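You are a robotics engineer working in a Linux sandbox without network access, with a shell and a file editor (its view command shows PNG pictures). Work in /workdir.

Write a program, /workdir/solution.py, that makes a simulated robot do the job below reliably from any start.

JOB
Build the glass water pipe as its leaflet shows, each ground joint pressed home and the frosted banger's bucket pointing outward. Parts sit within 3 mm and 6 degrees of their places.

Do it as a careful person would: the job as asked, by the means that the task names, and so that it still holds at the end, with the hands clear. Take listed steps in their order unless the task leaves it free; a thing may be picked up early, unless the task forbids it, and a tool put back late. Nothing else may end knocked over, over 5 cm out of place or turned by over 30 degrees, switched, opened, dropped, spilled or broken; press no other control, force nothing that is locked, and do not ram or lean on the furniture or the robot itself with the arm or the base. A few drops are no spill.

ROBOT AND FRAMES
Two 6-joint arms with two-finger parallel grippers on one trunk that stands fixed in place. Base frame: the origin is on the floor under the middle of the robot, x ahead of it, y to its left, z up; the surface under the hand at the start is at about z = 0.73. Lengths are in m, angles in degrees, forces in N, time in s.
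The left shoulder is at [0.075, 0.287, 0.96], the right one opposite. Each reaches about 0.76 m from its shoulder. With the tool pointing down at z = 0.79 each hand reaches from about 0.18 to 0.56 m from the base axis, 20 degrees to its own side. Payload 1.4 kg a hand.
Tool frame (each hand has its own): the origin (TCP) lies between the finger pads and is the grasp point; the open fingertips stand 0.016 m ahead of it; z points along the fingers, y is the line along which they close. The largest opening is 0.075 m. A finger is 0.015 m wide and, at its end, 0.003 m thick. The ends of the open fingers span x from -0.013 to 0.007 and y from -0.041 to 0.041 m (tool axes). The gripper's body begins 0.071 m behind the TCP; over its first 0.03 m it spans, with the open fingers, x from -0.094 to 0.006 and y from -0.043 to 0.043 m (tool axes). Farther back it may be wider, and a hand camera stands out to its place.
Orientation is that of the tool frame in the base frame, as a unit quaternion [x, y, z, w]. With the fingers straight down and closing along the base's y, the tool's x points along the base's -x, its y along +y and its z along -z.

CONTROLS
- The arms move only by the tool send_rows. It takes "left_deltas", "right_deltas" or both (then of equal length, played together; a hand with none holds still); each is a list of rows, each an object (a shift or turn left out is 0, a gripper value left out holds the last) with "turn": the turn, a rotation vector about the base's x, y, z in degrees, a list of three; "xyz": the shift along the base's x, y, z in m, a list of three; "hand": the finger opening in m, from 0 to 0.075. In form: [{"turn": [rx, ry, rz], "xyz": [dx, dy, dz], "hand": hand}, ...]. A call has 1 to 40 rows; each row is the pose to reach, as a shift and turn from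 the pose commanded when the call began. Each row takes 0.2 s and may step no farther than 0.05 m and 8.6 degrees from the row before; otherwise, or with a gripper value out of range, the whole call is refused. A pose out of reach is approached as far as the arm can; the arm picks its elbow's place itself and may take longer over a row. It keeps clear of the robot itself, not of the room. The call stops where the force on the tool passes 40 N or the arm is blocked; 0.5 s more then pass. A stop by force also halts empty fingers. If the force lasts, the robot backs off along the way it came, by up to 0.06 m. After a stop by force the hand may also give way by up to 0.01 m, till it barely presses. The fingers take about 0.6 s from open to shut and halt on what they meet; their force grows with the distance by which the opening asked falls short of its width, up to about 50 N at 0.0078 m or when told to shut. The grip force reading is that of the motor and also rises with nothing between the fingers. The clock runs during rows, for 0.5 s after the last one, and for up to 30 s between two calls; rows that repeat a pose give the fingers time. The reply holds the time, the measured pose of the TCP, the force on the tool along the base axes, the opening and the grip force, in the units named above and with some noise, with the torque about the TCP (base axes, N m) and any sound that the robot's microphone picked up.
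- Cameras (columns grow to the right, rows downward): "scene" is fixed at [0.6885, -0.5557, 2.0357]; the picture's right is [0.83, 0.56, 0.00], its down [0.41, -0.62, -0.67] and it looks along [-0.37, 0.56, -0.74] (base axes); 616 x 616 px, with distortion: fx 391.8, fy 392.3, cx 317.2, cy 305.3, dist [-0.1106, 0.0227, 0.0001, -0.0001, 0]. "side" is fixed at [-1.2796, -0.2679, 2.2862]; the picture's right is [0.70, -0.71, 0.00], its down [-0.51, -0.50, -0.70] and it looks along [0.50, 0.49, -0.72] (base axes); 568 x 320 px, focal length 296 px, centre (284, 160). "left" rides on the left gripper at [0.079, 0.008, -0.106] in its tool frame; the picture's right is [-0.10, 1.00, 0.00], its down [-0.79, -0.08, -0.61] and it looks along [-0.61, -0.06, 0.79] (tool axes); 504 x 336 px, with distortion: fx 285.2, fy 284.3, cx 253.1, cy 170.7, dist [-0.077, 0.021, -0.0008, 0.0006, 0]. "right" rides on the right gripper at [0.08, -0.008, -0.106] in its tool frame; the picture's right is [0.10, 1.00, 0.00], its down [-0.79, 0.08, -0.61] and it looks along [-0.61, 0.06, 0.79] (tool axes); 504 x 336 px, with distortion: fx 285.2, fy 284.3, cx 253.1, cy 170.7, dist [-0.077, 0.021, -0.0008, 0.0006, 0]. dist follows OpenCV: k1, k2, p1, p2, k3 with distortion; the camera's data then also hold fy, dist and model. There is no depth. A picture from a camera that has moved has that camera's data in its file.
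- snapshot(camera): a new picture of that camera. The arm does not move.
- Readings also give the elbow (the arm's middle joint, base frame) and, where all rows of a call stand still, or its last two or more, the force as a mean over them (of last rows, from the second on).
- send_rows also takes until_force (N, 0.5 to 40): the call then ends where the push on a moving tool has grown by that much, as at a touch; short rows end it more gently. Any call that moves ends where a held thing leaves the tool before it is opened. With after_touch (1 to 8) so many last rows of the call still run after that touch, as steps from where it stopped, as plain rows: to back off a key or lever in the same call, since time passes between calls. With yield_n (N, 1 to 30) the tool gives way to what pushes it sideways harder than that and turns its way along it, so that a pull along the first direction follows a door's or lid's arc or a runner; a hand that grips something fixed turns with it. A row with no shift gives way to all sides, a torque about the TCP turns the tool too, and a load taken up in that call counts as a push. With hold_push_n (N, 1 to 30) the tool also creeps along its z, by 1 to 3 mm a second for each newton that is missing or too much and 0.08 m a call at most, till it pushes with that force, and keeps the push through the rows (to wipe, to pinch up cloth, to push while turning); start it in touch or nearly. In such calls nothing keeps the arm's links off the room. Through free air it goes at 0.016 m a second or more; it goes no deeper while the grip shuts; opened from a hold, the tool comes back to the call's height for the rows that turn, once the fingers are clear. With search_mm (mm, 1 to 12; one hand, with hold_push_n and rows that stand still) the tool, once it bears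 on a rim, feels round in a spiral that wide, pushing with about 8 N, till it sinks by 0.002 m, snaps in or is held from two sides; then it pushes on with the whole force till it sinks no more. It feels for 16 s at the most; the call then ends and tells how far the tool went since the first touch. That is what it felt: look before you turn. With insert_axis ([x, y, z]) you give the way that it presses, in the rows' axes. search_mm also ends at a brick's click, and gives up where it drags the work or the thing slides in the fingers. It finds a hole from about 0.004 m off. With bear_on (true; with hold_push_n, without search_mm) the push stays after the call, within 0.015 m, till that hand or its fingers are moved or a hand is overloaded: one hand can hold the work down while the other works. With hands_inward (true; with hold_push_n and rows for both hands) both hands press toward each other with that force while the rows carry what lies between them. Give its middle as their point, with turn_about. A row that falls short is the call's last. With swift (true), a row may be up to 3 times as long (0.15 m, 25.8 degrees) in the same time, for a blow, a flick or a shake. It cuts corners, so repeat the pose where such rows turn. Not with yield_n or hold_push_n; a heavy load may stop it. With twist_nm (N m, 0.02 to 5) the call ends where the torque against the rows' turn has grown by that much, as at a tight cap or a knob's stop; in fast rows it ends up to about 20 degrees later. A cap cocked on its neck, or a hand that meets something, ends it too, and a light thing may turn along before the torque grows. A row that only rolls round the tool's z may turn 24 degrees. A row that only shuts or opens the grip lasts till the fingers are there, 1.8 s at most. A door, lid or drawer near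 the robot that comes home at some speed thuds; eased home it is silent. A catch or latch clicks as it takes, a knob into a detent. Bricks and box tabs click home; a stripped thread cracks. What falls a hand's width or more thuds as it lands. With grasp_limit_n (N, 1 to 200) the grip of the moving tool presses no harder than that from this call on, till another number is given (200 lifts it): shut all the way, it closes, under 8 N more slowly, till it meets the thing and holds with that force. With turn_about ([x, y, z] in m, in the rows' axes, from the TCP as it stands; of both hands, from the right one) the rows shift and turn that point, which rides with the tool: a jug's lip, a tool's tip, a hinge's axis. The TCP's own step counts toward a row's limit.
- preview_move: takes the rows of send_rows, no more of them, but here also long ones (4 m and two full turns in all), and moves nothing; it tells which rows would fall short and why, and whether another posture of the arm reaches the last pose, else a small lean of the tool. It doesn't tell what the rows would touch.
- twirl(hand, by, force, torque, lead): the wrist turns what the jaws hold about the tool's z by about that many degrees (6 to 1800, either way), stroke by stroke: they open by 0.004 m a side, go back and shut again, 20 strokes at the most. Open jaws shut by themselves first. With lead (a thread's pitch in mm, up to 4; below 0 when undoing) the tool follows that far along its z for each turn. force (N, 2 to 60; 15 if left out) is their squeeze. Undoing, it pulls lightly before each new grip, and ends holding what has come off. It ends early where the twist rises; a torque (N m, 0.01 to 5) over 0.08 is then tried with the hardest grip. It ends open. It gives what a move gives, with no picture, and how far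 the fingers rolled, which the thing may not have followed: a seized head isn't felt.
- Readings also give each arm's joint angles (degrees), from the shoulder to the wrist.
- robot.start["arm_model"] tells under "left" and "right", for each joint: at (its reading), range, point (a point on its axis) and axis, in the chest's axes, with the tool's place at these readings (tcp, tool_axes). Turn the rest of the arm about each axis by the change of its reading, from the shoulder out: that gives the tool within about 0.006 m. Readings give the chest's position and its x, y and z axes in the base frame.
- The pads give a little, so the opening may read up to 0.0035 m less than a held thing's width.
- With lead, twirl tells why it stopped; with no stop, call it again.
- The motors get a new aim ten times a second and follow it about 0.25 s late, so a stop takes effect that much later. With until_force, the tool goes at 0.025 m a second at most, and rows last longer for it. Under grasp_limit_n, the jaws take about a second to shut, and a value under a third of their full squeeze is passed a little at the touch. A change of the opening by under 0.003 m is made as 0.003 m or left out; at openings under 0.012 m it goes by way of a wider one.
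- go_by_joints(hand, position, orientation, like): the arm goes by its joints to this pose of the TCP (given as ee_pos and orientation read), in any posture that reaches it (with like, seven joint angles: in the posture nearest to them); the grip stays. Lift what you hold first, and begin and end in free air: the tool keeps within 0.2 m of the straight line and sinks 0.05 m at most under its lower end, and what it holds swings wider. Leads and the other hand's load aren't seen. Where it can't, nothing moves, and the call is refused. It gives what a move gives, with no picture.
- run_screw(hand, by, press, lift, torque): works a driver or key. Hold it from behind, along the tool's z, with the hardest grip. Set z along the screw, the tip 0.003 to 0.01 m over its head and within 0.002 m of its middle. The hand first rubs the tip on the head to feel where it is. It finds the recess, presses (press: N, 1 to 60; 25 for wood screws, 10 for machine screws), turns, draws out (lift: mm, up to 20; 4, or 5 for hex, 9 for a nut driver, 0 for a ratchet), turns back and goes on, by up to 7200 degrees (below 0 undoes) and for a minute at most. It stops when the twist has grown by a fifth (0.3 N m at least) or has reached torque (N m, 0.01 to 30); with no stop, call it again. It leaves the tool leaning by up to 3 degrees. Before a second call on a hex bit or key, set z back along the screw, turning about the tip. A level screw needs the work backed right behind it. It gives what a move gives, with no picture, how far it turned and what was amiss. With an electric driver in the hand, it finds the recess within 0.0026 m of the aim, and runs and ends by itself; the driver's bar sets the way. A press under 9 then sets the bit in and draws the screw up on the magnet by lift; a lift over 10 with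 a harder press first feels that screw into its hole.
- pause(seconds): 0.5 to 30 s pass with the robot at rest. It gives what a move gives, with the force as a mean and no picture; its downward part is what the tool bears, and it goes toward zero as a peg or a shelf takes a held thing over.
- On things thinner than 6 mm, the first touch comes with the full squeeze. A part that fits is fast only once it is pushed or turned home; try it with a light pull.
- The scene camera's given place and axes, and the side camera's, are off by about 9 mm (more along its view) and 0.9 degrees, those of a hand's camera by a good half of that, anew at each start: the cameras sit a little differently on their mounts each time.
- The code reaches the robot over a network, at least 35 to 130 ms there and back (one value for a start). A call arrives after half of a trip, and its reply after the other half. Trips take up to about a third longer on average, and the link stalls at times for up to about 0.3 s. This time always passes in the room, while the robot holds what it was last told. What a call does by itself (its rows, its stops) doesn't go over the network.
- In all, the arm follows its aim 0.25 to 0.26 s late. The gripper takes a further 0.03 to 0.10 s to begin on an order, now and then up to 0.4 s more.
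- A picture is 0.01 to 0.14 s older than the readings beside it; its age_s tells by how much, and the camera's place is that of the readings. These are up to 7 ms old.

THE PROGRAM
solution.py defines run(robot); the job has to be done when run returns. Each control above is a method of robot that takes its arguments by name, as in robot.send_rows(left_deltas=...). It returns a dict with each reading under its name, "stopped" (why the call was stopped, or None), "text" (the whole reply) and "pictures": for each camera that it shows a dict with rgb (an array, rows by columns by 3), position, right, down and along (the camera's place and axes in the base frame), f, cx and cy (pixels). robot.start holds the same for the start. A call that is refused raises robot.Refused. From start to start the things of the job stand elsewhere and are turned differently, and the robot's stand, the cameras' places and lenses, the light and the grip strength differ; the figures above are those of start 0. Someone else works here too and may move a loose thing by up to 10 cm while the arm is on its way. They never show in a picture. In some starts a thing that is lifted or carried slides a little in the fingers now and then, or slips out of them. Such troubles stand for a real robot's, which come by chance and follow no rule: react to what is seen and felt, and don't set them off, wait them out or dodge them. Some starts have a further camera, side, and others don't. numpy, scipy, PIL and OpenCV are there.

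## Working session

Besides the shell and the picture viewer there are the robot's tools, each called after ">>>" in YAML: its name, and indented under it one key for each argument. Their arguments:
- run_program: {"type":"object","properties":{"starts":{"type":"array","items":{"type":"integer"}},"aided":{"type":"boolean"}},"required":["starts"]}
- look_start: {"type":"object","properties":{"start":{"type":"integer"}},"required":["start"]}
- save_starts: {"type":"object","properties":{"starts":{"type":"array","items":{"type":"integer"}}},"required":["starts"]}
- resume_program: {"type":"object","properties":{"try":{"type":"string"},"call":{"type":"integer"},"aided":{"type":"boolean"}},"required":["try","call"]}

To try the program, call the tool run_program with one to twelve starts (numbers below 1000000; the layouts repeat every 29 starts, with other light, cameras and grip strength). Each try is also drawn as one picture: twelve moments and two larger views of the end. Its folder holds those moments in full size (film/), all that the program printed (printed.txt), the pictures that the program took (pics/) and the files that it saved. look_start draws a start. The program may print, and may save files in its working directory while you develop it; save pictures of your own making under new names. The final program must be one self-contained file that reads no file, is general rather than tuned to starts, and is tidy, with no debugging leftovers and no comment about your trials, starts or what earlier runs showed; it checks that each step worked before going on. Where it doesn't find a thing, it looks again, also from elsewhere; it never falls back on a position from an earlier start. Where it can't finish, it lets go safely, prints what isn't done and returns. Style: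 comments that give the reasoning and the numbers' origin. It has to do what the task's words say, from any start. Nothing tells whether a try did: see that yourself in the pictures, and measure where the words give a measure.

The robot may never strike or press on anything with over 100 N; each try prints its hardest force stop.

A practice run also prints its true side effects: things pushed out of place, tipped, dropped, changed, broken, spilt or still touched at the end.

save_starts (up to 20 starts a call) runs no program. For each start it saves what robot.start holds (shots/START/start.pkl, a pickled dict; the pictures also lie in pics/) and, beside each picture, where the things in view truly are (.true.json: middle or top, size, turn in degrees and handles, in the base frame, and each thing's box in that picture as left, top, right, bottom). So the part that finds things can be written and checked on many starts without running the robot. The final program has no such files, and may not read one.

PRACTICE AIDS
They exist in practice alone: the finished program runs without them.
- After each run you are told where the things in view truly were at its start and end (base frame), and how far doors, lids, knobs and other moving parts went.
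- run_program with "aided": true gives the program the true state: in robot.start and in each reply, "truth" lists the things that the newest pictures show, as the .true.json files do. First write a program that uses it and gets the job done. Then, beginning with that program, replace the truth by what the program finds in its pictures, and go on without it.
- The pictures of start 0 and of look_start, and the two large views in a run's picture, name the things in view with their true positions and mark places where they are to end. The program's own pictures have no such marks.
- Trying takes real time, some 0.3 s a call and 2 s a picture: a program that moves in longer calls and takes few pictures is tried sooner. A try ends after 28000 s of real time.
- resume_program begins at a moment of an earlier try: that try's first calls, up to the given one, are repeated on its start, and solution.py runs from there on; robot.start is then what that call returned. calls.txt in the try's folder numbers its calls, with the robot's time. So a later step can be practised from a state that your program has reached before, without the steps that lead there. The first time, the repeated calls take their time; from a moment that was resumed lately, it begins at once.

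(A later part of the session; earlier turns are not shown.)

```bash
cd /workdir; for s in 1044 1050 1055; do echo "#### $s"; awk '/===== bowl lid/{p=1} /===== straight/{p=0} p' runs/018_start$s/log.txt | head -48 | cut -c1-190; done
```

```text
#### 1044
 504  688.9 ===== bowl lid on left rack
 504  688.9   plan 0.2s left seat merit 4.21 grip [-2.8 0.5 32.0] w 13 pick yaw -10 pitch 14 put yaw -31 pitch 15
 504  688.9   take bowl lid
 506  692.1     look l 0.2s ag 0.86 err/left rack[0.2 0.3 0.2] tilt true 0 est 0.3
 509  694.6     look l 0.2s ag 0.90 err/left rack[0.2 0.4 0.2] tilt true 0 est 0.3
 512  697.5       play l 2 F [-1.4  0.5  0.8] op 11.5 
 513  699.1   present bowl lid
 515  702.6     look l 0.2s ag 0.52 err/round bowl[0.6 -0.7 -1.1] tilt true 0 est 0.6 left [-0.6 0.6 30.5] pag 0.91 inhand [0.3 0.4 17.7]
 515  702.6     confirm bowl lid True 0.66
 516  706.9   enter bowl lid
 518  706.9     look l+r 0.4s ag 0.35 err/round bowl[-4.6 2.1 5.3] tilt true 0 est 5.8 left [3.2 -2.8 24.1] pag 0.88 inhand [-4.3 -0.1 25.9]
 518  706.9     confirm bowl lid False 0.35
 523  710.4     look l+r 0.4s ag 0.29 err/round bowl[-6.1 3.1 6.0 4.3] tilt true 6 est 1.0 left [1.1 -1.4 14.7] pag 0.86 inhand [-5.0 -0.3 26.8]
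 523  710.4     confirm bowl lid False 0.29
 527  715.5       play l 6 F [ 2.  -1.4  3.3] op 11.2 
 528  716.9       play l 4 F [ 2.2 -1.3  3.9] op 11.2 
 530  716.9     look l+r 0.4s ag 0.52 err/round bowl[-6.6 3.5 6.9 3.5] tilt true 5 est 0.9 left [0.7 -1.7 1.8] pag 0.83 inhand [-5.3 -0.4 27.4]
 530  716.9     confirm bowl lid True 0.52
 530  716.9   press_home bowl lid
 531  719.7       play l 6 F [-0.1  0.   3.6] op 11.2 
 534  720.9     look l+r 0.4s ag 0.38 err/round bowl[-6.5 3.5 6.2 3.8] tilt true 7 est 2.6 left [5.0 -3.9 3.4] pag 0.83 inhand [-5.2 -0.5 27.5]
 534  720.9     confirm bowl lid False 0.38
 534  720.9 PRINT bowl lid: it does not go down into its socket
 534  720.9   recover bowl lid
 536  726.5   set_down bowl lid
 536  726.5       route left None
 537  729.0   set_down bowl lid
 537  729.0       route left None
 538  731.1   set_down bowl lid
 540  735.6     look l 0.2s ag 0.08 err[-8.4 0.6 7.6] tilt true 4 est 0.3 inhand [-5.2 -0.5 27.5]
 540  735.6     confirm bowl lid False 0.08
 542  737.2     look l 0.2s ag 0.20 err[-8.5 1.1 7.6] tilt true 4 est 0.2 inhand [-5.2 -0.5 27.5]
 542  737.2     confirm bowl lid False 0.20
 584  794.8 ===== bowl lid on None
 584  794.8   examine bowl lid
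 586  801.3     look l 0.2s ag 0.00 err[-7.5 1.3 -0.2] tilt true 0 est 0.1
 586  801.3     confirm bowl lid False 0.00
 586  801.3   find bowl lid False 0.1s 
 586  801.3       route left None
 586  801.3   -> aim_at False
 586  801.3   -> aim_at False
 586  801.3   -> examine False
 586  801.3   survey 
 586  801.3       route left None
 589  804.6     look l+r 0.3s
 593  812.1     look l+r 0.3s
 597  816.9     look l+r 0.4s
 597  816.9   find bowl lid False 1.9s 
#### 1050
 463  623.8 ===== bowl lid on left rack
 463  623.8   plan 0.1s left seat merit 3.76 grip [0.6 -2.8 32.0] w 13 pick yaw 99 pitch 15 put yaw -29 pitch 15
 463  623.8   take bowl lid
 465  629.2     look l 0.1s ag 0.85 err/left rack[1.0 -0.3 0.4] tilt true 0 est 0.4
 468  631.7     look l 0.1s ag 0.88 err/left rack[1.0 -0.4 0.4] tilt true 0 est 0.3
 471  634.9       play l 2 F [ 0.6 -0.2 -0. ] op 11.2 
 472  636.5   present bowl lid
 474  641.9     look l 0.2s ag 0.44 err/round bowl[-1.1 0.5 0.2] tilt true 0 est 1.1 left [0.2 4.5 30.2] pag 0.91 inhand [1.5 0.2 16.9]
 474  641.9     confirm bowl lid True 0.80
 475  646.4   enter bowl lid
 477  646.4     look l+r 0.4s ag 0.43 err/round bowl[-11.0 7.1 13.2] tilt true 1 est 3.9 left [10.8 -2.4 17.1] pag 0.92 inhand [-6.5 -0.8 32.9]
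 477  646.4     confirm bowl lid False 0.43
 482  649.9     look l+r 0.4s ag 0.45 err/round bowl[-9.5 6.7 13.9] tilt true 4 est 0.2 left [0.4 0.3 16.8] pag 0.86 inhand [-6.0 -0.9 32.1]
 482  649.9     confirm bowl lid False 0.45
 486  653.7     look l+r 0.4s ag 0.35 err/round bowl[-9.4 6.2 13.6 4.3] tilt true 5 est 0.0 left [0.3 -0.2 0.1] pag 0.84 inhand [-5.9 -1.0 31.5]
 486  653.7     confirm bowl lid False 0.35
 486  653.7   press_home bowl lid
 488  658.1       play l 7 F [0.4 0.2 4.1] op 11.2 
 489  659.7       play l 5 F [-0.8  0.9  4.6] op 11.2 
 492  660.7     look l+r 0.4s ag 0.00 err/round bowl[-9.4 6.2 13.0 4.3] tilt true 5 est 0.0 left [0.4 -0.2 -5.3] pag 0.65 inhand [-5.9 -1.0 31.5]
 492  660.7     confirm bowl lid False 0.32
 496  664.5     look l+r 0.4s ag 0.09 err/round bowl[-10.0 5.9 8.0] tilt true 0 est 0.0 left [0.0 -0.0 -0.0] pag 0.29
 496  664.5     confirm bowl lid False 0.27
 496  664.5     confirm first diffuser False 0.00
 496  664.5     confirm second diffuser False 0.00
 497  669.9   examine bowl lid
 499  671.8     look l 0.2s
 499  671.8   find bowl lid True 0.1s [-11.5 5.8 7.8]
 501  677.3     look l 0.2s ag 0.10 err/round bowl[-10.0 5.9 8.0] tilt true 0 est 0.0 left [0.0 -0.0 -0.0] pag 0.42
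 501  677.3     confirm bowl lid False 0.10
 501  677.3   find bowl lid True 0.2s [-11.6 5.8 7.8]
 541  733.5 ===== bowl lid on round bowl
 541  733.5   examine bowl lid
 543  736.9     look l 0.2s ag 0.53 err/round bowl[0.7 0.7 0.2] tilt true 0 est 0.4 left [-9.8 5.2 7.8] pag 0.62
 543  736.9     confirm bowl lid True 0.67
 545  741.5     look l 0.2s ag 0.01 err/round bowl[-1.5 2.6 0.7] tilt true 0 est 2.8 left [-8.0 3.8 7.3] pag 0.11
 545  741.5     confirm bowl lid False 0.01
 545  741.5   find bowl lid False 0.6s 
 545  741.5   -> examine False
 545  741.5   plan 0.2s left seat merit 4.03 grip [-2.4 1.5 32.0] w 13 pick yaw -30 pitch 12 put yaw -23 pitch 15
 545  741.5   take bowl lid
 545  741.5       route left None
 548  749.9     look l 0.2s
 548  749.9     confirm bowl lid False 0.00
 548  749.9 PRINT bowl lid: it is not where it was
 548  749.9   recover bowl lid
 549  752.8 ===== bowl lid on round bowl
 549  752.8   examine bowl lid
#### 1055
 519  736.0 ===== bowl lid on left rack
 519  736.0   plan 0.2s left seat merit 4.12 grip [1.1 2.6 32.0] w 13 pick yaw -110 pitch 14 put yaw -35 pitch 15
 519  736.0   take bowl lid
 521  740.0     look l 0.2s ag 0.85 err/left rack[-0.0 -0.6 0.3] tilt true 0 est 0.3
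 524  742.6     look l 0.2s ag 0.88 err/left rack[-0.0 -0.6 0.3] tilt true 0 est 0.3
 528  747.0       play l 2 F [-0.8 -0.1  0.1] op 11.5 
 529  748.5   present bowl lid
 531  752.3     look l 0.2s ag 0.61 err/round bowl[-0.2 -0.3 0.1] tilt true 1 est 1.2 left [0.0 -2.1 34.3] pag 0.91 inhand [1.6 -0.2 19.2]
 531  752.3     confirm bowl lid True 0.75
 532  756.6   enter bowl lid
 534  756.6     look l+r 0.4s ag 0.37 err/round bowl[-6.1 3.8 8.1] tilt true 1 est 1.5 left [5.6 -5.7 26.2] pag 0.89 inhand [-3.3 0.1 28.7]
 534  756.6     confirm bowl lid False 0.37
 538  759.7     look l+r 0.4s ag 0.34 err/round bowl[-6.5 4.9 7.5] tilt true 2 est 0.7 left [-0.6 -0.9 16.1] pag 0.87 inhand [-4.0 -0.0 28.2]
 538  759.7     confirm bowl lid False 0.34
 542  764.9       play l 6 F [ 0.6 -0.3  2.8] op 11.5 
 544  764.9     look l+r 0.4s ag 0.29 err/round bowl[-6.2 4.2 7.3] tilt true 1 est 0.5 left [-1.1 0.7 0.4] pag 0.72 inhand [-3.7 -0.1 28.3]
 544  764.9     confirm bowl lid False 0.41
 544  764.9   press_home bowl lid
 545  767.3       play l 4 F [ 1.2 -0.8  4.4] op 11.5 
 546  768.9       play l 5 F [ 0.8 -0.6  5.1] op 11.5 
 549  770.1     look l+r 0.4s ag 0.28 err/round bowl[-5.1 4.0 9.8] tilt true 2 est 12.1 left [3.1 -1.8 0.2] pag 0.84 inhand [-1.8 -0.1 30.0]
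 549  770.1     confirm bowl lid False 0.28
 553  773.9     look l+r 0.3s ag 0.39 err/round bowl[-1.0 0.2 4.3 17.9] tilt true 21 est 0.5 left [-0.2 -0.2 0.4] pag 0.61
 553  773.9     confirm bowl lid True 0.55
 553  773.9     confirm first diffuser False 0.00
 553  773.9     confirm second diffuser False 0.00
 554  779.3   examine bowl lid
 554  779.3       route left None
 554  779.3   -> aim_at False
 556  782.7     look r 0.2s ag 0.12 err/round bowl[-0.5 0.2 2.0 11.5] tilt true 21 est 7.8 left [-1.6 1.4 2.8] pag 0.40
 556  782.7     confirm bowl lid False 0.12
 556  782.7   find bowl lid False 0.1s 
 558  785.4     look l 0.2s
 558  785.4   find bowl lid True 0.1s [-1.9 0.1 3.2 17.8]
 602  845.1 ===== bowl lid on round bowl
 602  845.1   examine bowl lid
 604  849.4     look l 0.2s
 604  849.4   find bowl lid True 0.1s [-1.0 1.1 3.9 18.3]
 606  855.5     look l 0.2s ag 0.00 err/round bowl[-1.2 -0.0 4.7 18.3] tilt true 21 est 0.0 left [-0.0 0.0 -0.0] pag 0.00
 606  855.5     confirm bowl lid False 0.00
 606  855.5   find bowl lid False 0.1s 
 606  855.5   -> examine False
 606  855.5   survey 
 610  862.3     look l+r 0.4s
 614  867.6     look l+r 0.3s
 618  872.5     look l+r 0.4s
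 618  872.5   find bowl lid True 0.9s [-1.6 1.1 2.3 17.9]
 618  872.5   inspect 
```

```bash
cd /workdir && cat fromrun.py labels.py; (python3 fromrun.py runs/018_* > /tmp/fromrun.txt 2>&1 &) 
```

```text
"""assisted run -> data/*.pkl (states after the fit, checked against the truth)"""
from devload import *
def convert(run):
    R=load(run);SH=shots(R);rec=R['rec'];w=World();D=[];seen=[];why=dict(dup=0,ok=0,early=0)
    for i,e in enumerate(rec):
        if e['call']!='snapshot': continue
        j=i
        while j<len(rec) and rec[j]['call']=='snapshot': j+=1
        st=rec[j]['before'] if j<len(rec) else R['end'];restore(w,st)
        k=i
        while rec[k-1]['call']=='snapshot': k-=1
        truth=[t for x in rec[k:j] for t in x['r']['truth']];mine=e['r']['truth']
        if not all(b.known for b in(w.base,*w.racks.values(),w.bodies['leaflet'])): why['early']+=1;continue
        side=1 if 'left' in e['pics'] else -1;cam=w.arms[side].camera;sp=[];unsure=[];bad=False
        for b in w.bodies.values():
            if b.name=='leaflet': continue
            t=truth_of(b,truth) if b.known else None
            if t is not None and 'diffuser' in b.name and length(t['centre']-b.centre)>.03:
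                o=w.bodies['first diffuser' if b.name[0]=='s' else 'second diffuser']
                if o.known and length(o.centre-t['centre'])<.01: t=None
            if t is None and b.known and b.lost:
                ts=[truth_of(b,x['r']['truth']) for x in sorted(SH,key=lambda x:abs(x['n']-e['n']))[:8]];ts=[x for x in ts if x];t=ts[0] if ts else None
            if t is not None:
                m=truth_misfit(b,t,b.pose);tilt=angle_between(b.pose[:3,2],UP)/DEG
                if length(m[:3])>.0019 or abs(tilt-t['tilt'])>3.2:
                    if b.name not in SEATS and length(m[:3])>.0025: bad=True
                    unsure.append(b.name);sp.append((t['centre'],b.radius+.004))
            elif b.known and (b.lost or isinstance(b.parent,Arm)): unsure.append(b.name)
            if b.name in SEATS and (not b.known or t is None and b.lost):
                ts=[t for x in sorted(shots(R),key=lambda x:abs(x['n']-e['n']))[:12] for t in x['r']['truth'] if t['name']==TRUE_NAME.get(b.name,b.name)]
                if 'diffuser' in b.name:
                    o=w.bodies['first diffuser' if b.name[0]=='s' else 'second diffuser'];ts=[t for t in ts if not o.known or length(o.centre-t['centre'])>.01]
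                sp+=[(t['centre'],b.radius+.004) for t in ts[:1]]
        key=(side,cam,tuple(None if b.parent is None else b.parent.name for b in w.bodies.values()))
        if bad: continue
        if any(s==side and p==key[2] and length((c-cam)[:3,3])<.012 and abs(c-cam)[:3,:3].max()<.1 for s,c,p in seen): why['dup']+=1;continue
        seen.append(key);why['ok']+=1
        v=view_of(w,e);_,u,n,l,o=w.outlines(v,[b for b in w.bodies.values() if b.known and b.name not in unsure and b.name!='leaflet'])
        good=int((v.edges(u,n,l,2)[1]>0).sum()) if len(u) else 0
        D.append(dict(pics=e['pics'],state=st,good=good,tot=len(u),chi=0,truth=mine,loose=[],unsure=unsure,spheres=sp,n=e['n'],tag=e['tag'],least=.4))
    pickle.dump(D,open('data/%s.pkl'%run,'wb'));print(run,why,'ag %.2f'%np.median([d['good']/(d['tot']+1) for d in D]),'unsure',sum(len(d['unsure'])>0 for d in D),flush=True)
for r in sys.argv[1:]: convert(os.path.basename(r))
from devload import *
def disk(r): return cv2.getStructuringElement(cv2.MORPH_ELLIPSE,(2*r+1,2*r+1))
def render(w,v,unsure=(),spheres=(),rough=()):
    """label picture; 255 = do not learn"""
    rays,shape=grid_rays(v);eye=v.arm.camera[:3,3];depth=np.full(len(rays),np.inf);lab=np.zeros(len(rays),'u1');ign=np.zeros(shape,bool)
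    own=np.zeros(len(rays),bool);ro_=own.copy()
    for b in w.known_bodies():
        for s in b.solids:
            t=first_hit([s],b.pose,eye,rays);m=t<depth;depth[m]=t[m];lab[m]=s.look;own[m]=b.name in unsure;ro_[m]=b.name in rough
    def band(m,r,ri=None):
        m=m.reshape(shape).astype('u1');return (cv2.dilate(m,disk(r))>0)&~(cv2.erode(m,disk(ri or r))>0)
    L=w.bodies['leaflet']
    if L.known: ign|=band(np.isfinite(first_hit(L.solids,L.pose,eye,rays)),5)&np.isin(lab,(PAPER,OTHER)).reshape(shape)
    if not w.bodies['leaflet'].known: ign|=((lab==OTHER)&(rays[:,0]>0)&(eye[0]+rays[:,0]*(TABLE_Z-eye[2])/np.minimum(rays[:,2],-1e-6)>w.base.pose[0,3]+.1)).reshape(shape)
    ign|=cv2.dilate(own.reshape(shape).astype('u1'),disk(8))>0
    if ro_.any(): ign|=band(ro_,int(np.clip(np.sqrt(ro_.sum())/16,1,5)))
    for c,r in spheres:
        d=np.array(c)-eye;ign|=((d@d-np.maximum(rays@d,0)**2<r*r)&(depth>length(d)-r)).reshape(shape)
    for groups,ro,ri in((w.arms[-v.arm.side].whole(),14,None),(v.arm.hand()[2:],8,45),(v.arm.hand()[:2],3,3)):
        t=np.min([first_hit(s,p,eye,rays) for s,p in groups],0);m=t<depth-.5*MM
        busy=cv2.dilate((lab!=OTHER).reshape(shape).astype('u1'),disk(2))>0
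        if ri is None:
            f=np.min([first_hit(s,p,eye,rays) for s,p in groups[:2]],0)<depth-.5*MM
            ign|=((cv2.dilate((m&~f).reshape(shape).astype('u1'),disk(ro))>0)|band(f,5))&busy
        else: ign=ign&~(cv2.erode(m.reshape(shape).astype('u1'),disk(ri))>0)|band(m,ro,ri)&busy
        lab[m]=OTHER;depth[m]=t[m]
    lab=lab.reshape(shape);lab[ign]=255
    return lab
def tint(rgb,lab):
    im=rgb[...,::-1].astype('f');im*=200/np.percentile(im,90);c=PALETTE[lab];e=(cv2.morphologyEx(lab,cv2.MORPH_GRADIENT,np.ones((2,2),'u1'))>0)
    o=np.where((lab==255)[...,None],im*.5+(100,0,100),np.where((lab>0)[...,None],im*.75+c*.25,im));o[e]=o[e]*.5+c[e]*.5
    return np.clip(o,0,255).astype('u1')[::-1,::-1]
ROUGH={'014_start1':('small ash catcher',),'015_start35':('small ash catcher',),'015_start44':('banger liner',)}
def do(f):
    w=World();D=load(f);run=os.path.basename(f)[:-4];n=0
    for g in glob.glob('lab/%s_*'%run): os.remove(g)
    for k,e in enumerate(D):
        if e['good']<40 or e['good']<e.get('least',.72)*e['tot'] or e['chi']>e.get('chimax',14): continue
        restore(w,e['state']);v=view_of(w,e,Bare);sp=list(e.get('spheres',[]))
        for name in e['loose']:
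            if w.bodies[name].known: continue
            ts=[t for j in sorted(range(len(D)),key=lambda j:abs(j-k)) for t in D[j]['truth'] if t['name']==TRUE_NAME.get(name,name) and('diff' not in name or t['centre'][2]<.75)]
            b=w.bodies[name];sp.append((ts[0]['centre'],length(b.skin-b.middle).max()+.004))
        lab=render(w,v,e.get('unsure',()),sp,e.get('rough',ROUGH.get(run,())));n+=1
        cv2.imwrite('lab/%s_%03d.png'%(run,k),np.dstack([v.rgb,lab]))
    print(run,n,len(D),flush=True)
if __name__=='__main__':
    for f in sys.argv[1:]: do(f)
```

```bash
cd /workdir && cat > show.py <<'E'
"""show.py run part n1 n2 ... : crops (picture with outline after the fit, segmentation) of snapshots"""
from devload import *
R=load(sys.argv[1] if '_' in sys.argv[1] else sys.argv[1]);w=World();p=w.bodies[sys.argv[2]];rec=R['rec'];ims=[];rad=int(os.environ.get('RAD',60));S=int(os.environ.get('S',3))
for n in map(int,sys.argv[3:]):
    i=n-1;e=rec[i];assert e['call']=='snapshot',e['call'];j=i
    while j<len(rec) and rec[j]['call']=='snapshot': j+=1
    restore(w,rec[j]['before'] if j<len(rec) else R['end']);v=view_of(w,e)
    t=next((t for x in rec[i:j]+rec[i::-1] for t in x['r'].get('truth') or [] if t['name']==TRUE_NAME.get(p.name,p.name)),None)
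    c=v.project(v.arm.camera,p.centre if p.known and (t is None or 'diff' in p.name) else np.array(t['centre']))
    ims+=[overlay(w,v,S=S,crop=(c,rad),seg=g) for g in(0,1)]
mont(ims,int(os.environ.get('COLS',4)))
E
python3 show.py 018_start1050 "bowl lid" 476 477 485 486 495 496
```

```text
(no output)
```

View /tmp/a.png

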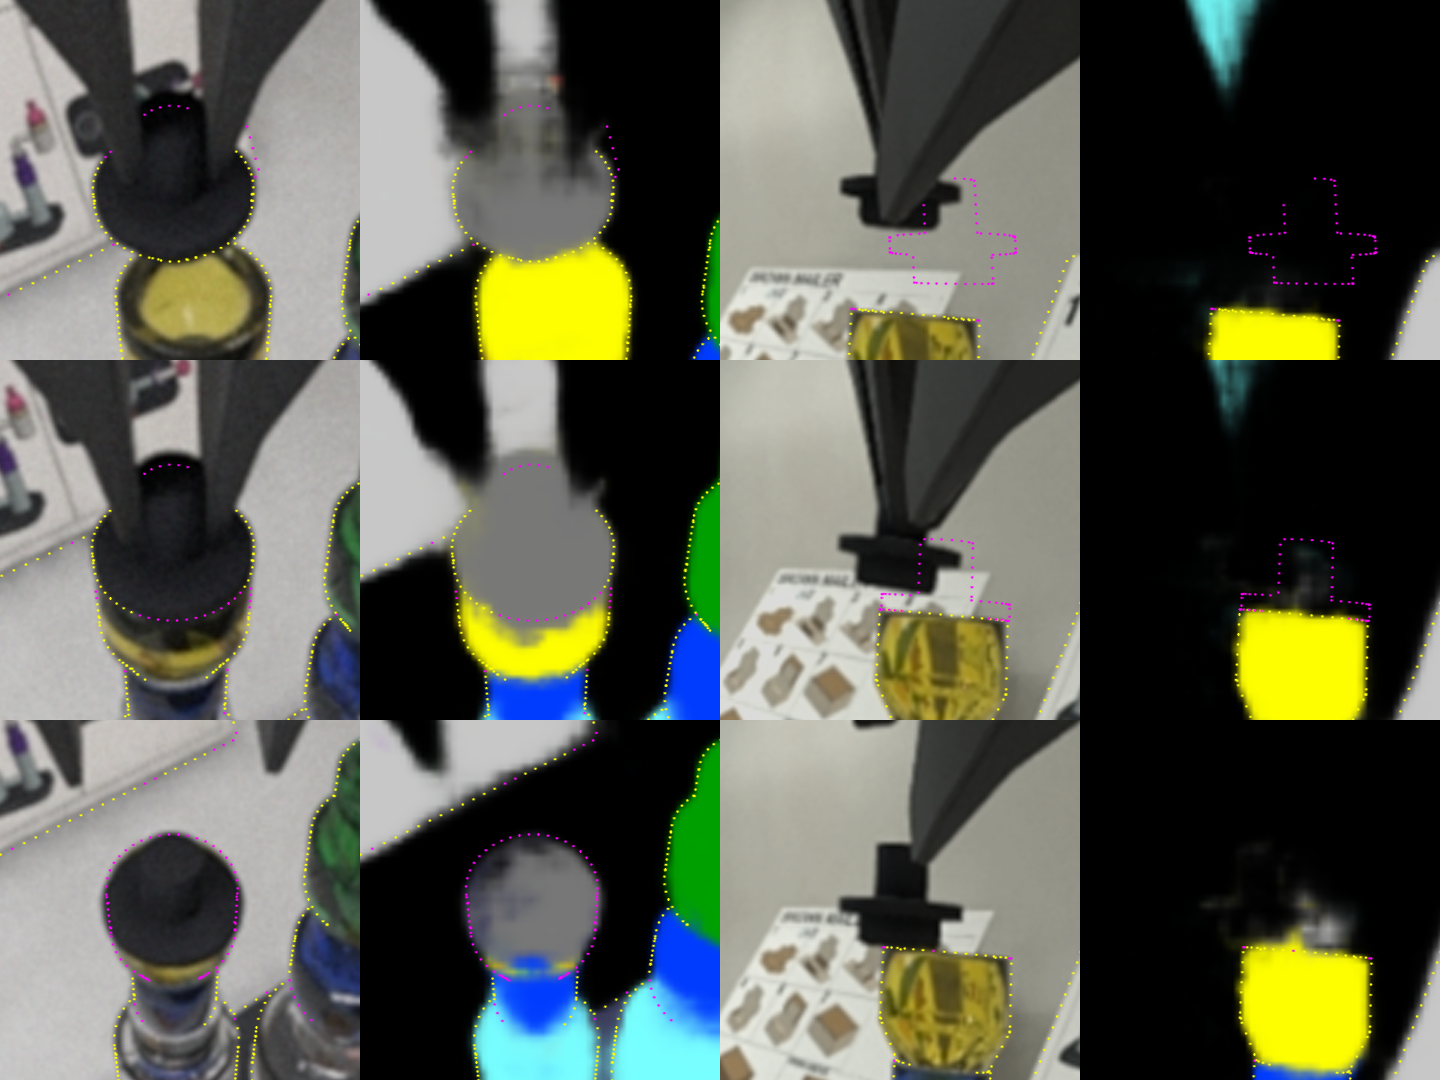

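```bash
cd /workdir && cat /tmp/fromrun.txt; python3 jumps.py 018 2>&1 | cut -c1-200 | head -50; grep -h "leant\|out of reach\|blocked\|left the" runs/018_*/log.txt | cut -c1-200 | head -40
```

```text
018_start1044 {'dup': 140, 'ok': 155, 'early': 4} ag 0.91 unsure 138
018_start1045 {'dup': 117, 'ok': 165, 'early': 4} ag 0.88 unsure 163
018_start1046 {'dup': 151, 'ok': 146, 'early': 4} ag 0.89 unsure 93
018_start1049 {'dup': 56, 'ok': 112, 'early': 4} ag 0.89 unsure 112
1044 517 slide bowl lid 7mm 6deg
1045 531-537(round bowl) bowl lid [ 2. -8.  0.]; 531-537(round bowl) first bamboo rack [ 1. -6.  0.]; 620 slide bowl lid 5mm 1deg
1046 541 slide bowl lid 7mm 1deg; 592 slide straight mouthpiece 3mm 2deg
1049 
1050 251 slide second diffuser 3mm 1deg; 291 slide banger liner 5mm 1deg; 476 slide bowl lid 19mm 4deg; 570 slide bowl lid 10mm 5deg
1051 135 slide long downstem 3mm 2deg; 582 slide bowl lid 9mm 3deg; 660 slide bowl lid 15mm 6deg; 678 slide bowl lid 3mm 4deg
1055 304 slide banger liner 3mm 3deg; 320 slide banger liner 3mm 2deg; 495 slide round bowl 3mm 2deg; 533 slide bowl lid 11mm 2deg; 548 slide bowl lid 3mm 7deg; 574 slide straight mouthpiece 4mm 2deg;
1058 209 slide frosted banger 4mm 4deg; 459 slide round bowl 3mm 3deg; 546 slide bowl lid 7mm 4deg
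1059 48-51(reclaim catcher) reclaim catcher [-68.  14.  -1.]; 51-53(reclaim catcher) reclaim catcher [-15.   6.   0.]; 67 DROP reclaim catcher; 339 slide frosted banger 3mm 2deg; 426 slide second diff
1067 54-57(reclaim catcher) reclaim catcher [40. 35. -1.]; 566 slide bowl lid 4mm 1deg
1068 136 DROP blue chamber; 238 DROP blue chamber; 275 slide blue chamber 3mm 1deg; 440 slide banger liner 4mm 3deg; 629 slide bowl lid 15mm 7deg
1072 142 slide long downstem 6mm 4deg; 561 slide bowl lid 3mm 1deg; 596 DROP straight mouthpiece
  67  102.6       play r 20 F [ 0.4  1.4 -1.5] op 0.0 stopped in row 8 (right hand): the held thing left the tool; the commanded pose is now the measured one
 188  289.4       play r 2 F [-2.3 -1.8 -0.5] op 56.2 right hand out of reach, approached as far as the arm can: row 1 (row 1: the arm can't take that pose from this posture; short by 0.0 m and 3.0 de
 385  563.6       play r 2 F [-0.4 -0.3 -0.3] op 42.8 right hand out of reach, approached as far as the arm can: row 1 (row 1: the arm can't take that pose from this posture; short by 0.0 m and 3.0 de
 136  190.7       play r 5 F [-0.6 -0.6 -0.2] op 0.0 stopped in row 5 (right hand): the held thing left the tool; the commanded pose is now the measured one
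 238  326.2       play r 21 F [0.  0.5 0. ] op 0.0 stopped in row 1 (right hand): the held thing left the tool; the commanded pose is now the measured one
 633  890.1       play l 1 F [-2.1  1.  -1.3] op 11.6 left hand out of reach, approached as far as the arm can: row 1 (row 1: joint 4 at its end (1 is at the shoulder); short by 0.003 m and 1.0 degree
 642  899.4       play l 5 F [ 1.4 -0.6  1.8] op 31.5 left hand out of reach, approached as far as the arm can: row 3 (row 3: joint 4 at its end (1 is at the shoulder); short by 0.01 m and 0.0 degrees
 596  869.5       play r 5 F [-2.8 -1.  -0.2] op 1.2 stopped in row 5 (right hand): the held thing left the tool; the commanded pose is now the measured one
```

```bash
cd /workdir && awk '/===== banger liner/{p=1} p' runs/018_start1059/log.txt | head -62 | cut -c1-190
```

```text
 449  620.3 ===== banger liner on None
 449  620.3   examine banger liner
 451  623.2     look r 0.2s ag 0.70 err[-0.5 0.6 -0.5 -0.5] tilt true 83 est 83.5
 451  623.2   find banger liner True 0.5s [0.5 0.5 -0.9 2.8]
 453  627.4     look r 0.2s ag 0.91 err[0.3 -0.3 0.0 1.8] tilt true 83 est 80.9
 453  627.4   find banger liner True 0.8s [0.0 0.7 0.8 0.7]
 453  627.4   plan 1.0s right seat merit 3.51 grip [7.8 0.0 34.8] w 30 pick yaw 115 pitch -37 put yaw 24 pitch 44
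 453  627.4   take banger liner
 455  635.1     look r 0.2s ag 0.64 err[-0.7 1.8 0.9 0.0] tilt true 83 est 83.0
 455  635.1     confirm banger liner True 0.82
 459  638.9     look r 0.1s ag 0.80 err[-0.5 2.2 6.3 -2.9] tilt true 83 est 86.3
 462  641.5       settle True [-0.5 -2.4 -3.2]
 463  641.5     look r 0.1s ag 0.52 err[-0.6 2.2 6.5 -3.1] tilt true 83 est 86.5
 466  644.1       settle True [-0.2 -3.0 -3.2]
 467  645.9       play r 2 F [-2.4  5.3 14.3] op 27.1 
 468  647.5   present banger liner
 468  647.5       route right 3.7
 470  653.6     look r 0.2s ag 0.70 err/frosted banger[-2.7 -1.1 1.2] tilt true 3 est 1.2 left [-3.3 -2.6 45.3] pag 0.52 inhand [4.0 0.1 20.8]
 471  657.5   enter banger liner
 473  657.5     look l+r 0.4s ag 0.59 err/frosted banger[-1.3 -0.4 0.4] tilt true 3 est 2.2 left [-5.0 -3.4 46.0] pag 0.55 inhand [4.7 0.1 19.4]
 473  657.5     confirm banger liner True 0.59
 478  661.3     look l+r 0.3s ag 0.79 err/frosted banger[-1.0 -0.2 0.4 4.0] tilt true 5 est 0.5 left [0.5 -1.3 31.1] pag 0.49 inhand [4.9 0.1 18.8]
 478  661.3     confirm base True 0.69
 484  667.3     look l+r 0.3s ag 0.46 err/frosted banger[0.1 -0.2 0.5] tilt true 4 est 0.2 left [0.1 -0.3 11.9] pag 0.52 inhand [4.9 0.1 18.6]
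 484  667.3     confirm banger liner True 0.46
 484  667.3   press_home banger liner
 486  671.7       play r 6 F [-3. -2.  6.] op 27.1 
 489  673.5     look l+r 0.3s ag 0.26 err/frosted banger[-2.0 -1.6 0.3 4.1] tilt true 7 est 2.3 left [2.6 1.4 10.2] pag 0.33 inhand [5.0 0.1 18.6]
 489  673.5     confirm banger liner False 0.38
 489  673.5 PRINT banger liner: it does not go down into its socket
 489  673.5   recover banger liner
 491  679.2   set_down banger liner
 491  679.2       route right None
 492  682.9   set_down banger liner
 492  682.9       route right None
 493  686.7   set_down banger liner
 493  686.7       route right None
 494  690.5       play r 2 F [-0.4 -0.6 -1.4] op 45.2 heard: thud, thud
 496  694.9 ===== short downstem on left rack
 496  694.9   plan 1.6s left seat merit 4.80 grip [0.0 -0.0 63.0] w 23 pick yaw -10 pitch 24 put yaw -20 pitch 24
 496  694.9   take short downstem
 498  699.2     look l 0.2s ag 0.91 err/left rack[0.2 0.1 0.2] tilt true 0 est 0.0
 501  701.9     look l 0.2s ag 0.93 err/left rack[0.3 0.1 0.2] tilt true 0 est 0.0
 504  705.3       play l 2 F [0.2 0.  0.4] op 22.4 
 505  706.9   present short downstem
 507  710.4     look l 0.2s ag 0.91 err/small ash catcher[-0.1 -0.3 -0.2] tilt true 1 est 0.6 left [-1.2 -1.7 57.6] pag 0.86 inhand [13.5 -0.1 27.9]
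 508  714.5   enter short downstem
 510  714.5     look l+r 0.4s ag 0.90 err/small ash catcher[0.3 -0.5 -0.5] tilt true 1 est 0.5 left [-1.6 -1.4 57.8] pag 0.77 inhand [13.7 -0.2 27.7]
 514  716.6     look l+r 0.4s ag 0.87 err/small ash catcher[0.4 -0.5 -0.5] tilt true 0 est 0.7 left [0.0 -1.7 49.1] pag 0.80 inhand [13.8 -0.2 27.6]
 521  722.8     look l+r 0.4s ag 0.90 err/small ash catcher[0.7 -0.3 -0.3] tilt true 1 est 0.1 left [0.3 0.2 30.3] pag 0.81 inhand [13.8 -0.2 27.6]
 521  722.8   press_home short downstem
 523  727.3       play l 5 F [ 1.2 -0.7  5.2] op 22.4 
 524  729.9       play l 10 F [ 0.9 -0.5  7.4] op 22.4 
 525  732.5       play l 10 F [ 0.2 -0.4 11.2] op 22.4 
 526  735.1       play l 10 F [-1.2  0.4 14. ] op 22.4 heard: snap
 531  740.7     look l+r 0.3s ag 0.84 err/small ash catcher[0.3 -0.0 0.2] tilt true 0 est 0.4 left [-0.0 0.0 -0.6] pag 0.83
 531  740.7     confirm first diffuser False 0.00
 532  745.2 ===== banger liner on None
 532  745.2   survey 
 536  749.2     look l+r 0.4s
 540  754.6     look l+r 0.3s
 544  759.4     look l+r 0.4s
```

```bash
cd /workdir && pkill -f fromrun.py; cat > fromrun.py <<'E'
"""run with truth logged -> data/*.pkl (states after the fit; parts that disagree with the truth are put right or masked)"""
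from devload import *
class Dark(View):
    def chance(s,look,pixels): return np.clip(sample(s.darkness,pixels),0,1) if look==BLACK else super().chance(look,pixels)
def offset(w,truth,p,skip=None):
    m=[(truth_misfit(b,t,b.pose)[:3],length(b.centre-p)) for b in w.bodies.values() if not b.lost and b is not skip and b.name not in('leaflet','bowl lid') and not isinstance(b.parent,Arm) for t in[truth_of(b,truth)] if t]
    m=[x for x in sorted(m,key=lambda x:x[1]) if length(x[0])<.007][:5]
    return np.median([x[0] for x in m],0) if len(m)>1 else None
def repair(w,b,t,off,views):
    c=np.array(t['centre'])-off;tilt=t['tilt']*DEG;mid=true_middle(b);parent=b.parent if b.known and not b.parent.lost else None if b.known and b.parent is not None else None
    if not b.round: return False
    heads=np.arange(0,360,30 if t['tilt']<25 else 10)*DEG if t['tilt']>1 and t['tilt']<179 else [0.]
    poses=[frame(c-A@mid,A) for A in turn(np.outer(heads,UP))@turn((0,tilt,0))]
    W=[Window(w,v,b,c) for v in views];vals=[likeness(W,T) for T in poses];T=poses[int(np.argmax(vals))]
    if t['tilt']>2 and max(vals)<.3: return False
    w.covariance[:]=0;w.put(b,parent,T,(.45,.45,.45,1.5,1.5,1.5) if t['tilt']<25 else (.45,.45,.45,3,3,3));w.fit(views,[b])
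    if length(truth_misfit(b,t,b.pose)[:3]-off)>.0013 or abs(angle_between(b.pose[:3,2],UP)-tilt)>2.5*DEG: w.put(b,parent,T,0*LYING)
    return t['tilt']<=2 or w.agreement(views,b)>.45
def convert(run):
    R=load(run);SH=shots(R);rec=R['rec'];w=World();D=[];seen=[];why=dict(dup=0,ok=0,early=0,fixed=0,masked=0);i=0
    while i<len(rec):
        if rec[i]['call']!='snapshot': i+=1;continue
        j=i
        while j<len(rec) and rec[j]['call']=='snapshot': j+=1
        group=rec[i:j];i=j
        st=rec[j]['before'] if j<len(rec) else R['end'];restore(w,st);truth=[t for x in group for t in x['r']['truth']]
        if not all(b.known for b in(w.base,*w.racks.values(),w.bodies['leaflet'])): why['early']+=1;continue
        fresh=[]
        for e in group:
            side=1 if 'left' in e['pics'] else -1;cam=w.arms[side].camera
            key=(side,cam,tuple(None if b.parent is None else b.parent.name for b in w.bodies.values()),np.array([b.centre if isinstance(b.parent,Arm) else np.zeros(3) for b in w.bodies.values()]))
            far=.012 if e['tag']=='bowl lid' else .03
            if any(s==side and p==key[2] and length((c-cam)[:3,3])<far and abs(c-cam)[:3,:3].max()<.1 and abs(h-key[3]).max()<far for s,c,p,h in seen): why['dup']+=1;continue
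            seen.append(key);fresh.append(e)
        if not fresh: continue
        views=[view_of(w,e,Dark) for e in group];sp=[];unsure=[];bad=False
        for b in w.bodies.values():
            if b.name=='leaflet': continue
            near=[x['r']['truth'] for x in sorted(SH,key=lambda x:abs(x['n']-group[0]['n']))[:12]]
            ts=[t for t in truth if t['name']==TRUE_NAME.get(b.name,b.name)];live=bool(ts)
            if not ts and b.lost: ts=[t for x in near for t in x if t['name']==TRUE_NAME.get(b.name,b.name)]
            if 'diffuser' in b.name:
                o=w.bodies['first diffuser' if b.name[0]=='s' else 'second diffuser'];ts=[t for t in ts if not o.known or length(o.centre-t['centre'])>.012]
                if b.known: ts.sort(key=lambda t:length(b.centre-t['centre']))
            if not ts:
                if b.known and(b.lost or isinstance(b.parent,Arm)): unsure.append(b.name)
                continue
            t=ts[0];off=offset(w,truth,np.array(t['centre']),b)
            if off is None: off=np.zeros(3)
            wrong=not b.known or length(truth_misfit(b,t,b.pose)[:3]-off)>(.0022 if b.name in SEATS else .004) or abs(angle_between(b.pose[:3,2],UP)/DEG-t['tilt'])>3.2
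            if b.name not in SEATS: bad|=wrong;continue
            if wrong or b.name=='bowl lid' and b.parent is not w.racks[1]:
                keep=b.parent,b.local
                if live and repair(w,b,t,off,views): why['fixed']+=1;continue
                b.parent,b.local=keep
                if wrong:
                    why['masked']+=1;sp.append((np.array(t['centre'])-off,b.radius+.004))
                    if b.known and length(b.centre-t['centre'])>.03 and all(x.parent is not b for x in w.bodies.values()): b.parent=b.local=None
                    elif b.known: unsure.append(b.name)
        if bad: continue
        for b in w.bodies.values(): b.missed=False
        st=snapshot_state(w)
        for e,v in zip(group,views):
            if not any(e is x for x in fresh): continue
            why['ok']+=1;_,u,n,l,o=w.outlines(v,[b for b in w.bodies.values() if b.known and b.name not in unsure and b.name!='leaflet'])
            good=int((v.edges(u,n,l,2)[1]>0).sum()) if len(u) else 0
            D.append(dict(pics=e['pics'],state=st,good=good,tot=len(u),chi=0,truth=e['r']['truth'],loose=[],unsure=unsure,spheres=sp,n=e['n'],tag=e['tag'],least=.4))
    pickle.dump(D,open('data/%s.pkl'%run,'wb'));print(run,why,'ag %.2f'%np.median([d['good']/(d['tot']+1) for d in D]),'unsure',sum(len(d['spheres'])>0 for d in D),flush=True)
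if __name__=='__main__':
    for r in sys.argv[1:]: convert(os.path.basename(r))
E
sed -i 's/;parent=b.parent if b.known and not b.parent.lost else None if b.known and b.parent is not None else None/;parent=b.parent if b.known and b.parent and not b.parent.lost else None/' fromrun.py
(python3 fromrun.py runs/018_start1050 & python3 fromrun.py runs/018_start1044; wait) 2>&1 | tail; cat showlab.py
```

```text
018_start1050 {'dup': 68, 'ok': 143, 'early': 2, 'fixed': 36, 'masked': 32} ag 0.88 unsure 44
018_start1044 {'dup': 147, 'ok': 150, 'early': 2, 'fixed': 30, 'masked': 1} ag 0.90 unsure 1
from labels import *
fs=sorted(glob.glob('lab/'+sys.argv[1]+'*.png'));rng=np.random.default_rng(int(sys.argv[2]));fs=[fs[i] for i in rng.choice(len(fs),12,False)]
ims=[cv2.imread(f,-1) for f in fs];mont([tint(i[...,:3],np.ascontiguousarray(i[...,3])) for i in ims],3,labels=[os.path.basename(f) for f in fs])
```

```bash
cd /workdir && cat > showdata.py <<'E'
"""showdata.py run part seed count : crops of the labelled states round a part"""
from fromrun import *
w=World();p=w.bodies[sys.argv[2]];D=[e for r in sys.argv[1].split(',') for e in load('data/%s.pkl'%r) if e['tag']==os.environ.get('TAG',p.name)];rng=np.random.default_rng(int(sys.argv[3]));ims=[];labs=[]
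for k in rng.permutation(len(D)):
    e=D[k];restore(w,e['state'])
    if not p.known: continue
    v=view_of(w,e,Dark);c=v.project(v.arm.camera,p.centre);d=length(p.centre-v.arm.camera[:3,3])
    if not v.inside(c,20) or d>.26: continue
    r=int(v.focal*p.radius/d*1.35);im=overlay(w,v,[p],S=8,crop=(c,min(r,160)),spacing=2);ims.append(cv2.resize(im,(360,360),interpolation=cv2.INTER_AREA));labs.append('%d %s'%(e['n'],'?'*(p.name in e['unsure'])))
    if len(ims)==int(sys.argv[4]): break
mont(ims,4,labels=labs)
E
python3 showdata.py 018_start1050,018_start1044 "bowl lid" 1 12
```

```text
(no output)
```

View /tmp/a.png

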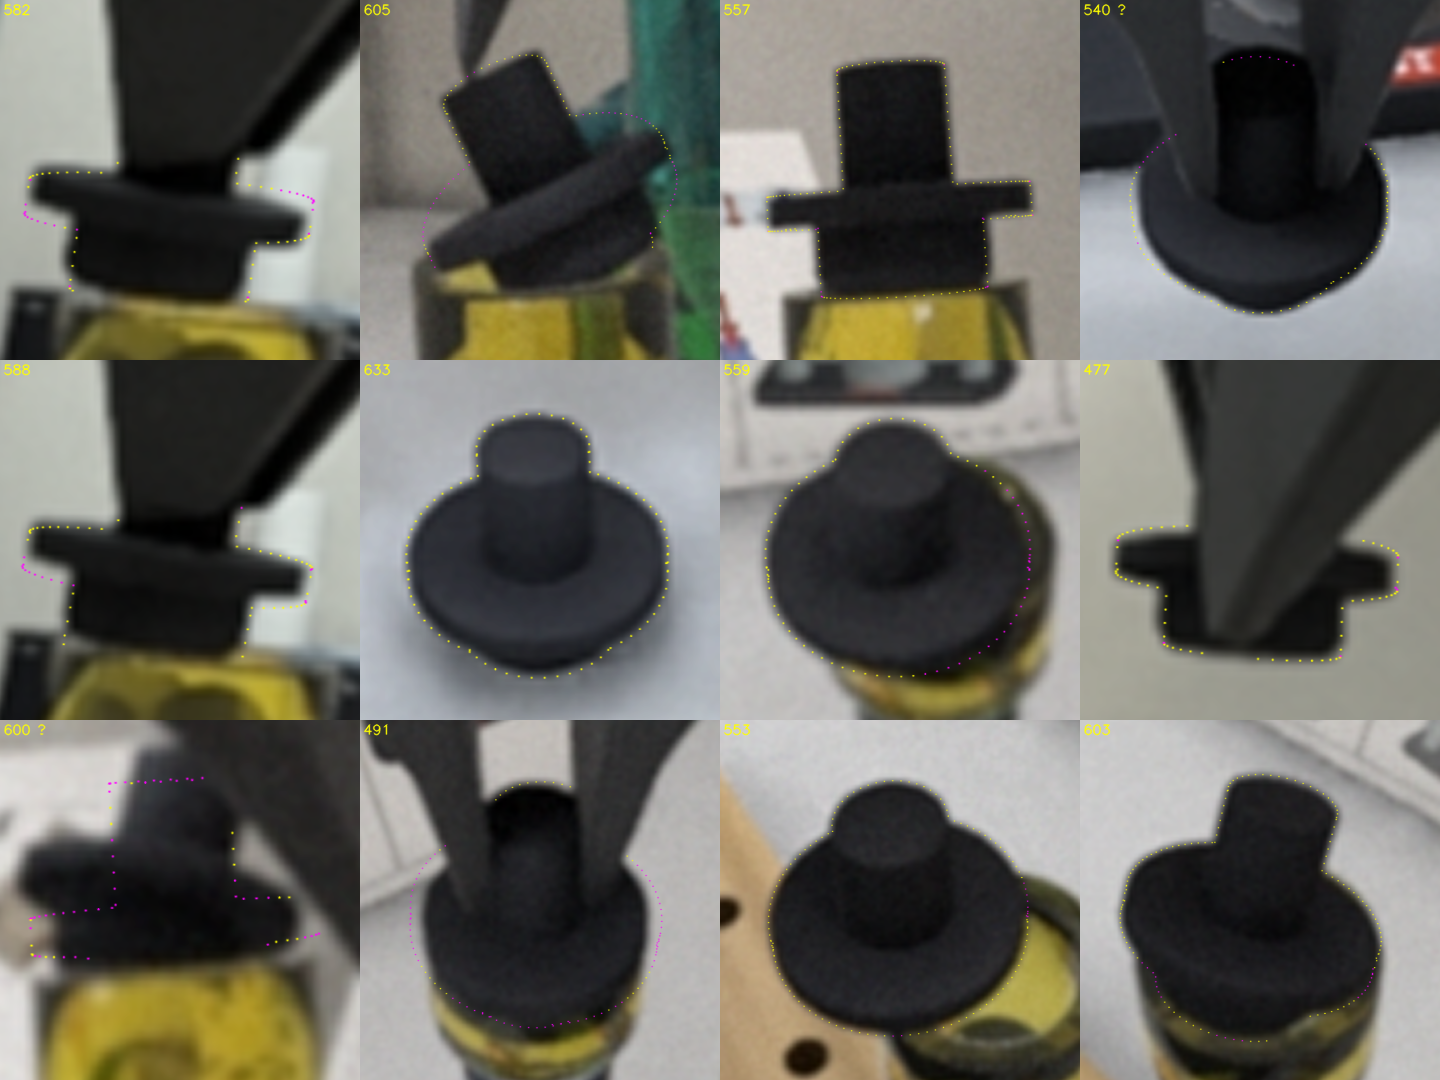

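```bash
cd /workdir && python3 - <<'E'
import glob,re,collections,numpy as np
d=collections.defaultdict(list);snap=collections.defaultdict(list)
for f in glob.glob('runs/018_*/log.txt'):
    w=None
    for l in open(f):
        m=re.search(r'===== (.*) on',l)
        if m: part=m[1]
        m=re.search(r' w (\d+) pick',l)
        if m: w=int(m[1])
        m=re.search(r'play . 2 F .* op ([\d.]+)',l)
        if m and w: d[part,w].append(float(m[1]));w=None
        m=re.search(r'F \[ *\S+ +\S+ +([-\d.]+) *\] op .*snap',l)
        if m: snap[part].append(float(m[1]))
for k in sorted(d): print(k,len(d[k]),np.round(np.percentile(d[k],[0,50,100]),1))
for k in snap: print(k,sorted(snap[k]))
E
python3 showdata.py 018_start1050,018_start1044 "banger liner" 1 12
```

```text
('banger liner', 30) 12 [27.  28.  28.9]
('blue chamber', 37) 13 [36.5 37.2 37.6]
('blue chamber', 48) 4 [46.4 47.8 48.1]
('bowl lid', 13) 14 [11.2 11.5 11.6]
('bubble cap', 12) 11 [10.4 10.5 10.9]
('first diffuser', 12) 13 [11.5 11.6 11.8]
('frosted banger', 10) 8 [ 9.6  9.9 10. ]
('frosted banger', 30) 4 [28.2 28.7 28.8]
('green chamber', 37) 4 [36.6 36.8 37.5]
('green chamber', 48) 8 [46.1 47.8 48.1]
('long downstem', 23) 21 [21.4 21.6 23. ]
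('reclaim catcher', 22) 17 [19.8 21.1 21.5]
('reclaim catcher', 30) 2 [27.4 28.2 29.1]
('round bowl', 32) 15 [28.9 30.  31. ]
('second diffuser', 12) 12 [11.5 11.6 11.7]
('short downstem', 23) 18 [21.5 22.2 23.1]
('small ash catcher', 25) 10 [24.1 25.5 25.7]
('small ash catcher', 38) 3 [34.6 34.7 36.4]
('straight mouthpiece', 40) 16 [37.9 39.1 39.8]
reclaim catcher [10.7, 12.4, 13.0, 13.6, 13.8, 14.9, 15.0, 15.0, 15.1, 15.3, 15.8, 16.1]
long downstem [10.2, 13.0, 13.3, 14.4, 14.6, 14.7, 14.7, 14.9, 15.1, 15.3, 15.3, 15.6]
frosted banger [7.4, 9.2, 9.6, 9.8, 10.4, 11.2, 11.4, 11.4, 13.0, 13.0, 13.7, 15.0]
small ash catcher [11.2, 12.0, 12.3, 12.6, 12.7, 13.1, 13.4, 13.7, 14.0, 14.4, 14.6, 15.3]
blue chamber [11.3, 11.5, 12.4, 12.5, 12.8, 13.5, 13.5, 13.7, 13.9, 14.2, 14.8, 15.5]
short downstem [9.6, 12.8, 13.3, 13.4, 13.7, 13.8, 13.8, 13.9, 14.0, 14.1, 15.3, 15.4]
green chamber [10.0, 10.4, 11.3, 12.4, 12.8, 13.1, 13.4, 13.4, 14.2, 15.7, 16.1]
round bowl [11.2, 11.6, 12.0, 12.6, 12.8, 12.8, 13.4, 13.5, 14.2, 14.8, 15.3]
straight mouthpiece [8.2, 8.3, 10.8, 11.7, 11.8, 11.9, 12.1, 12.5, 12.6, 13.3, 13.4]
```

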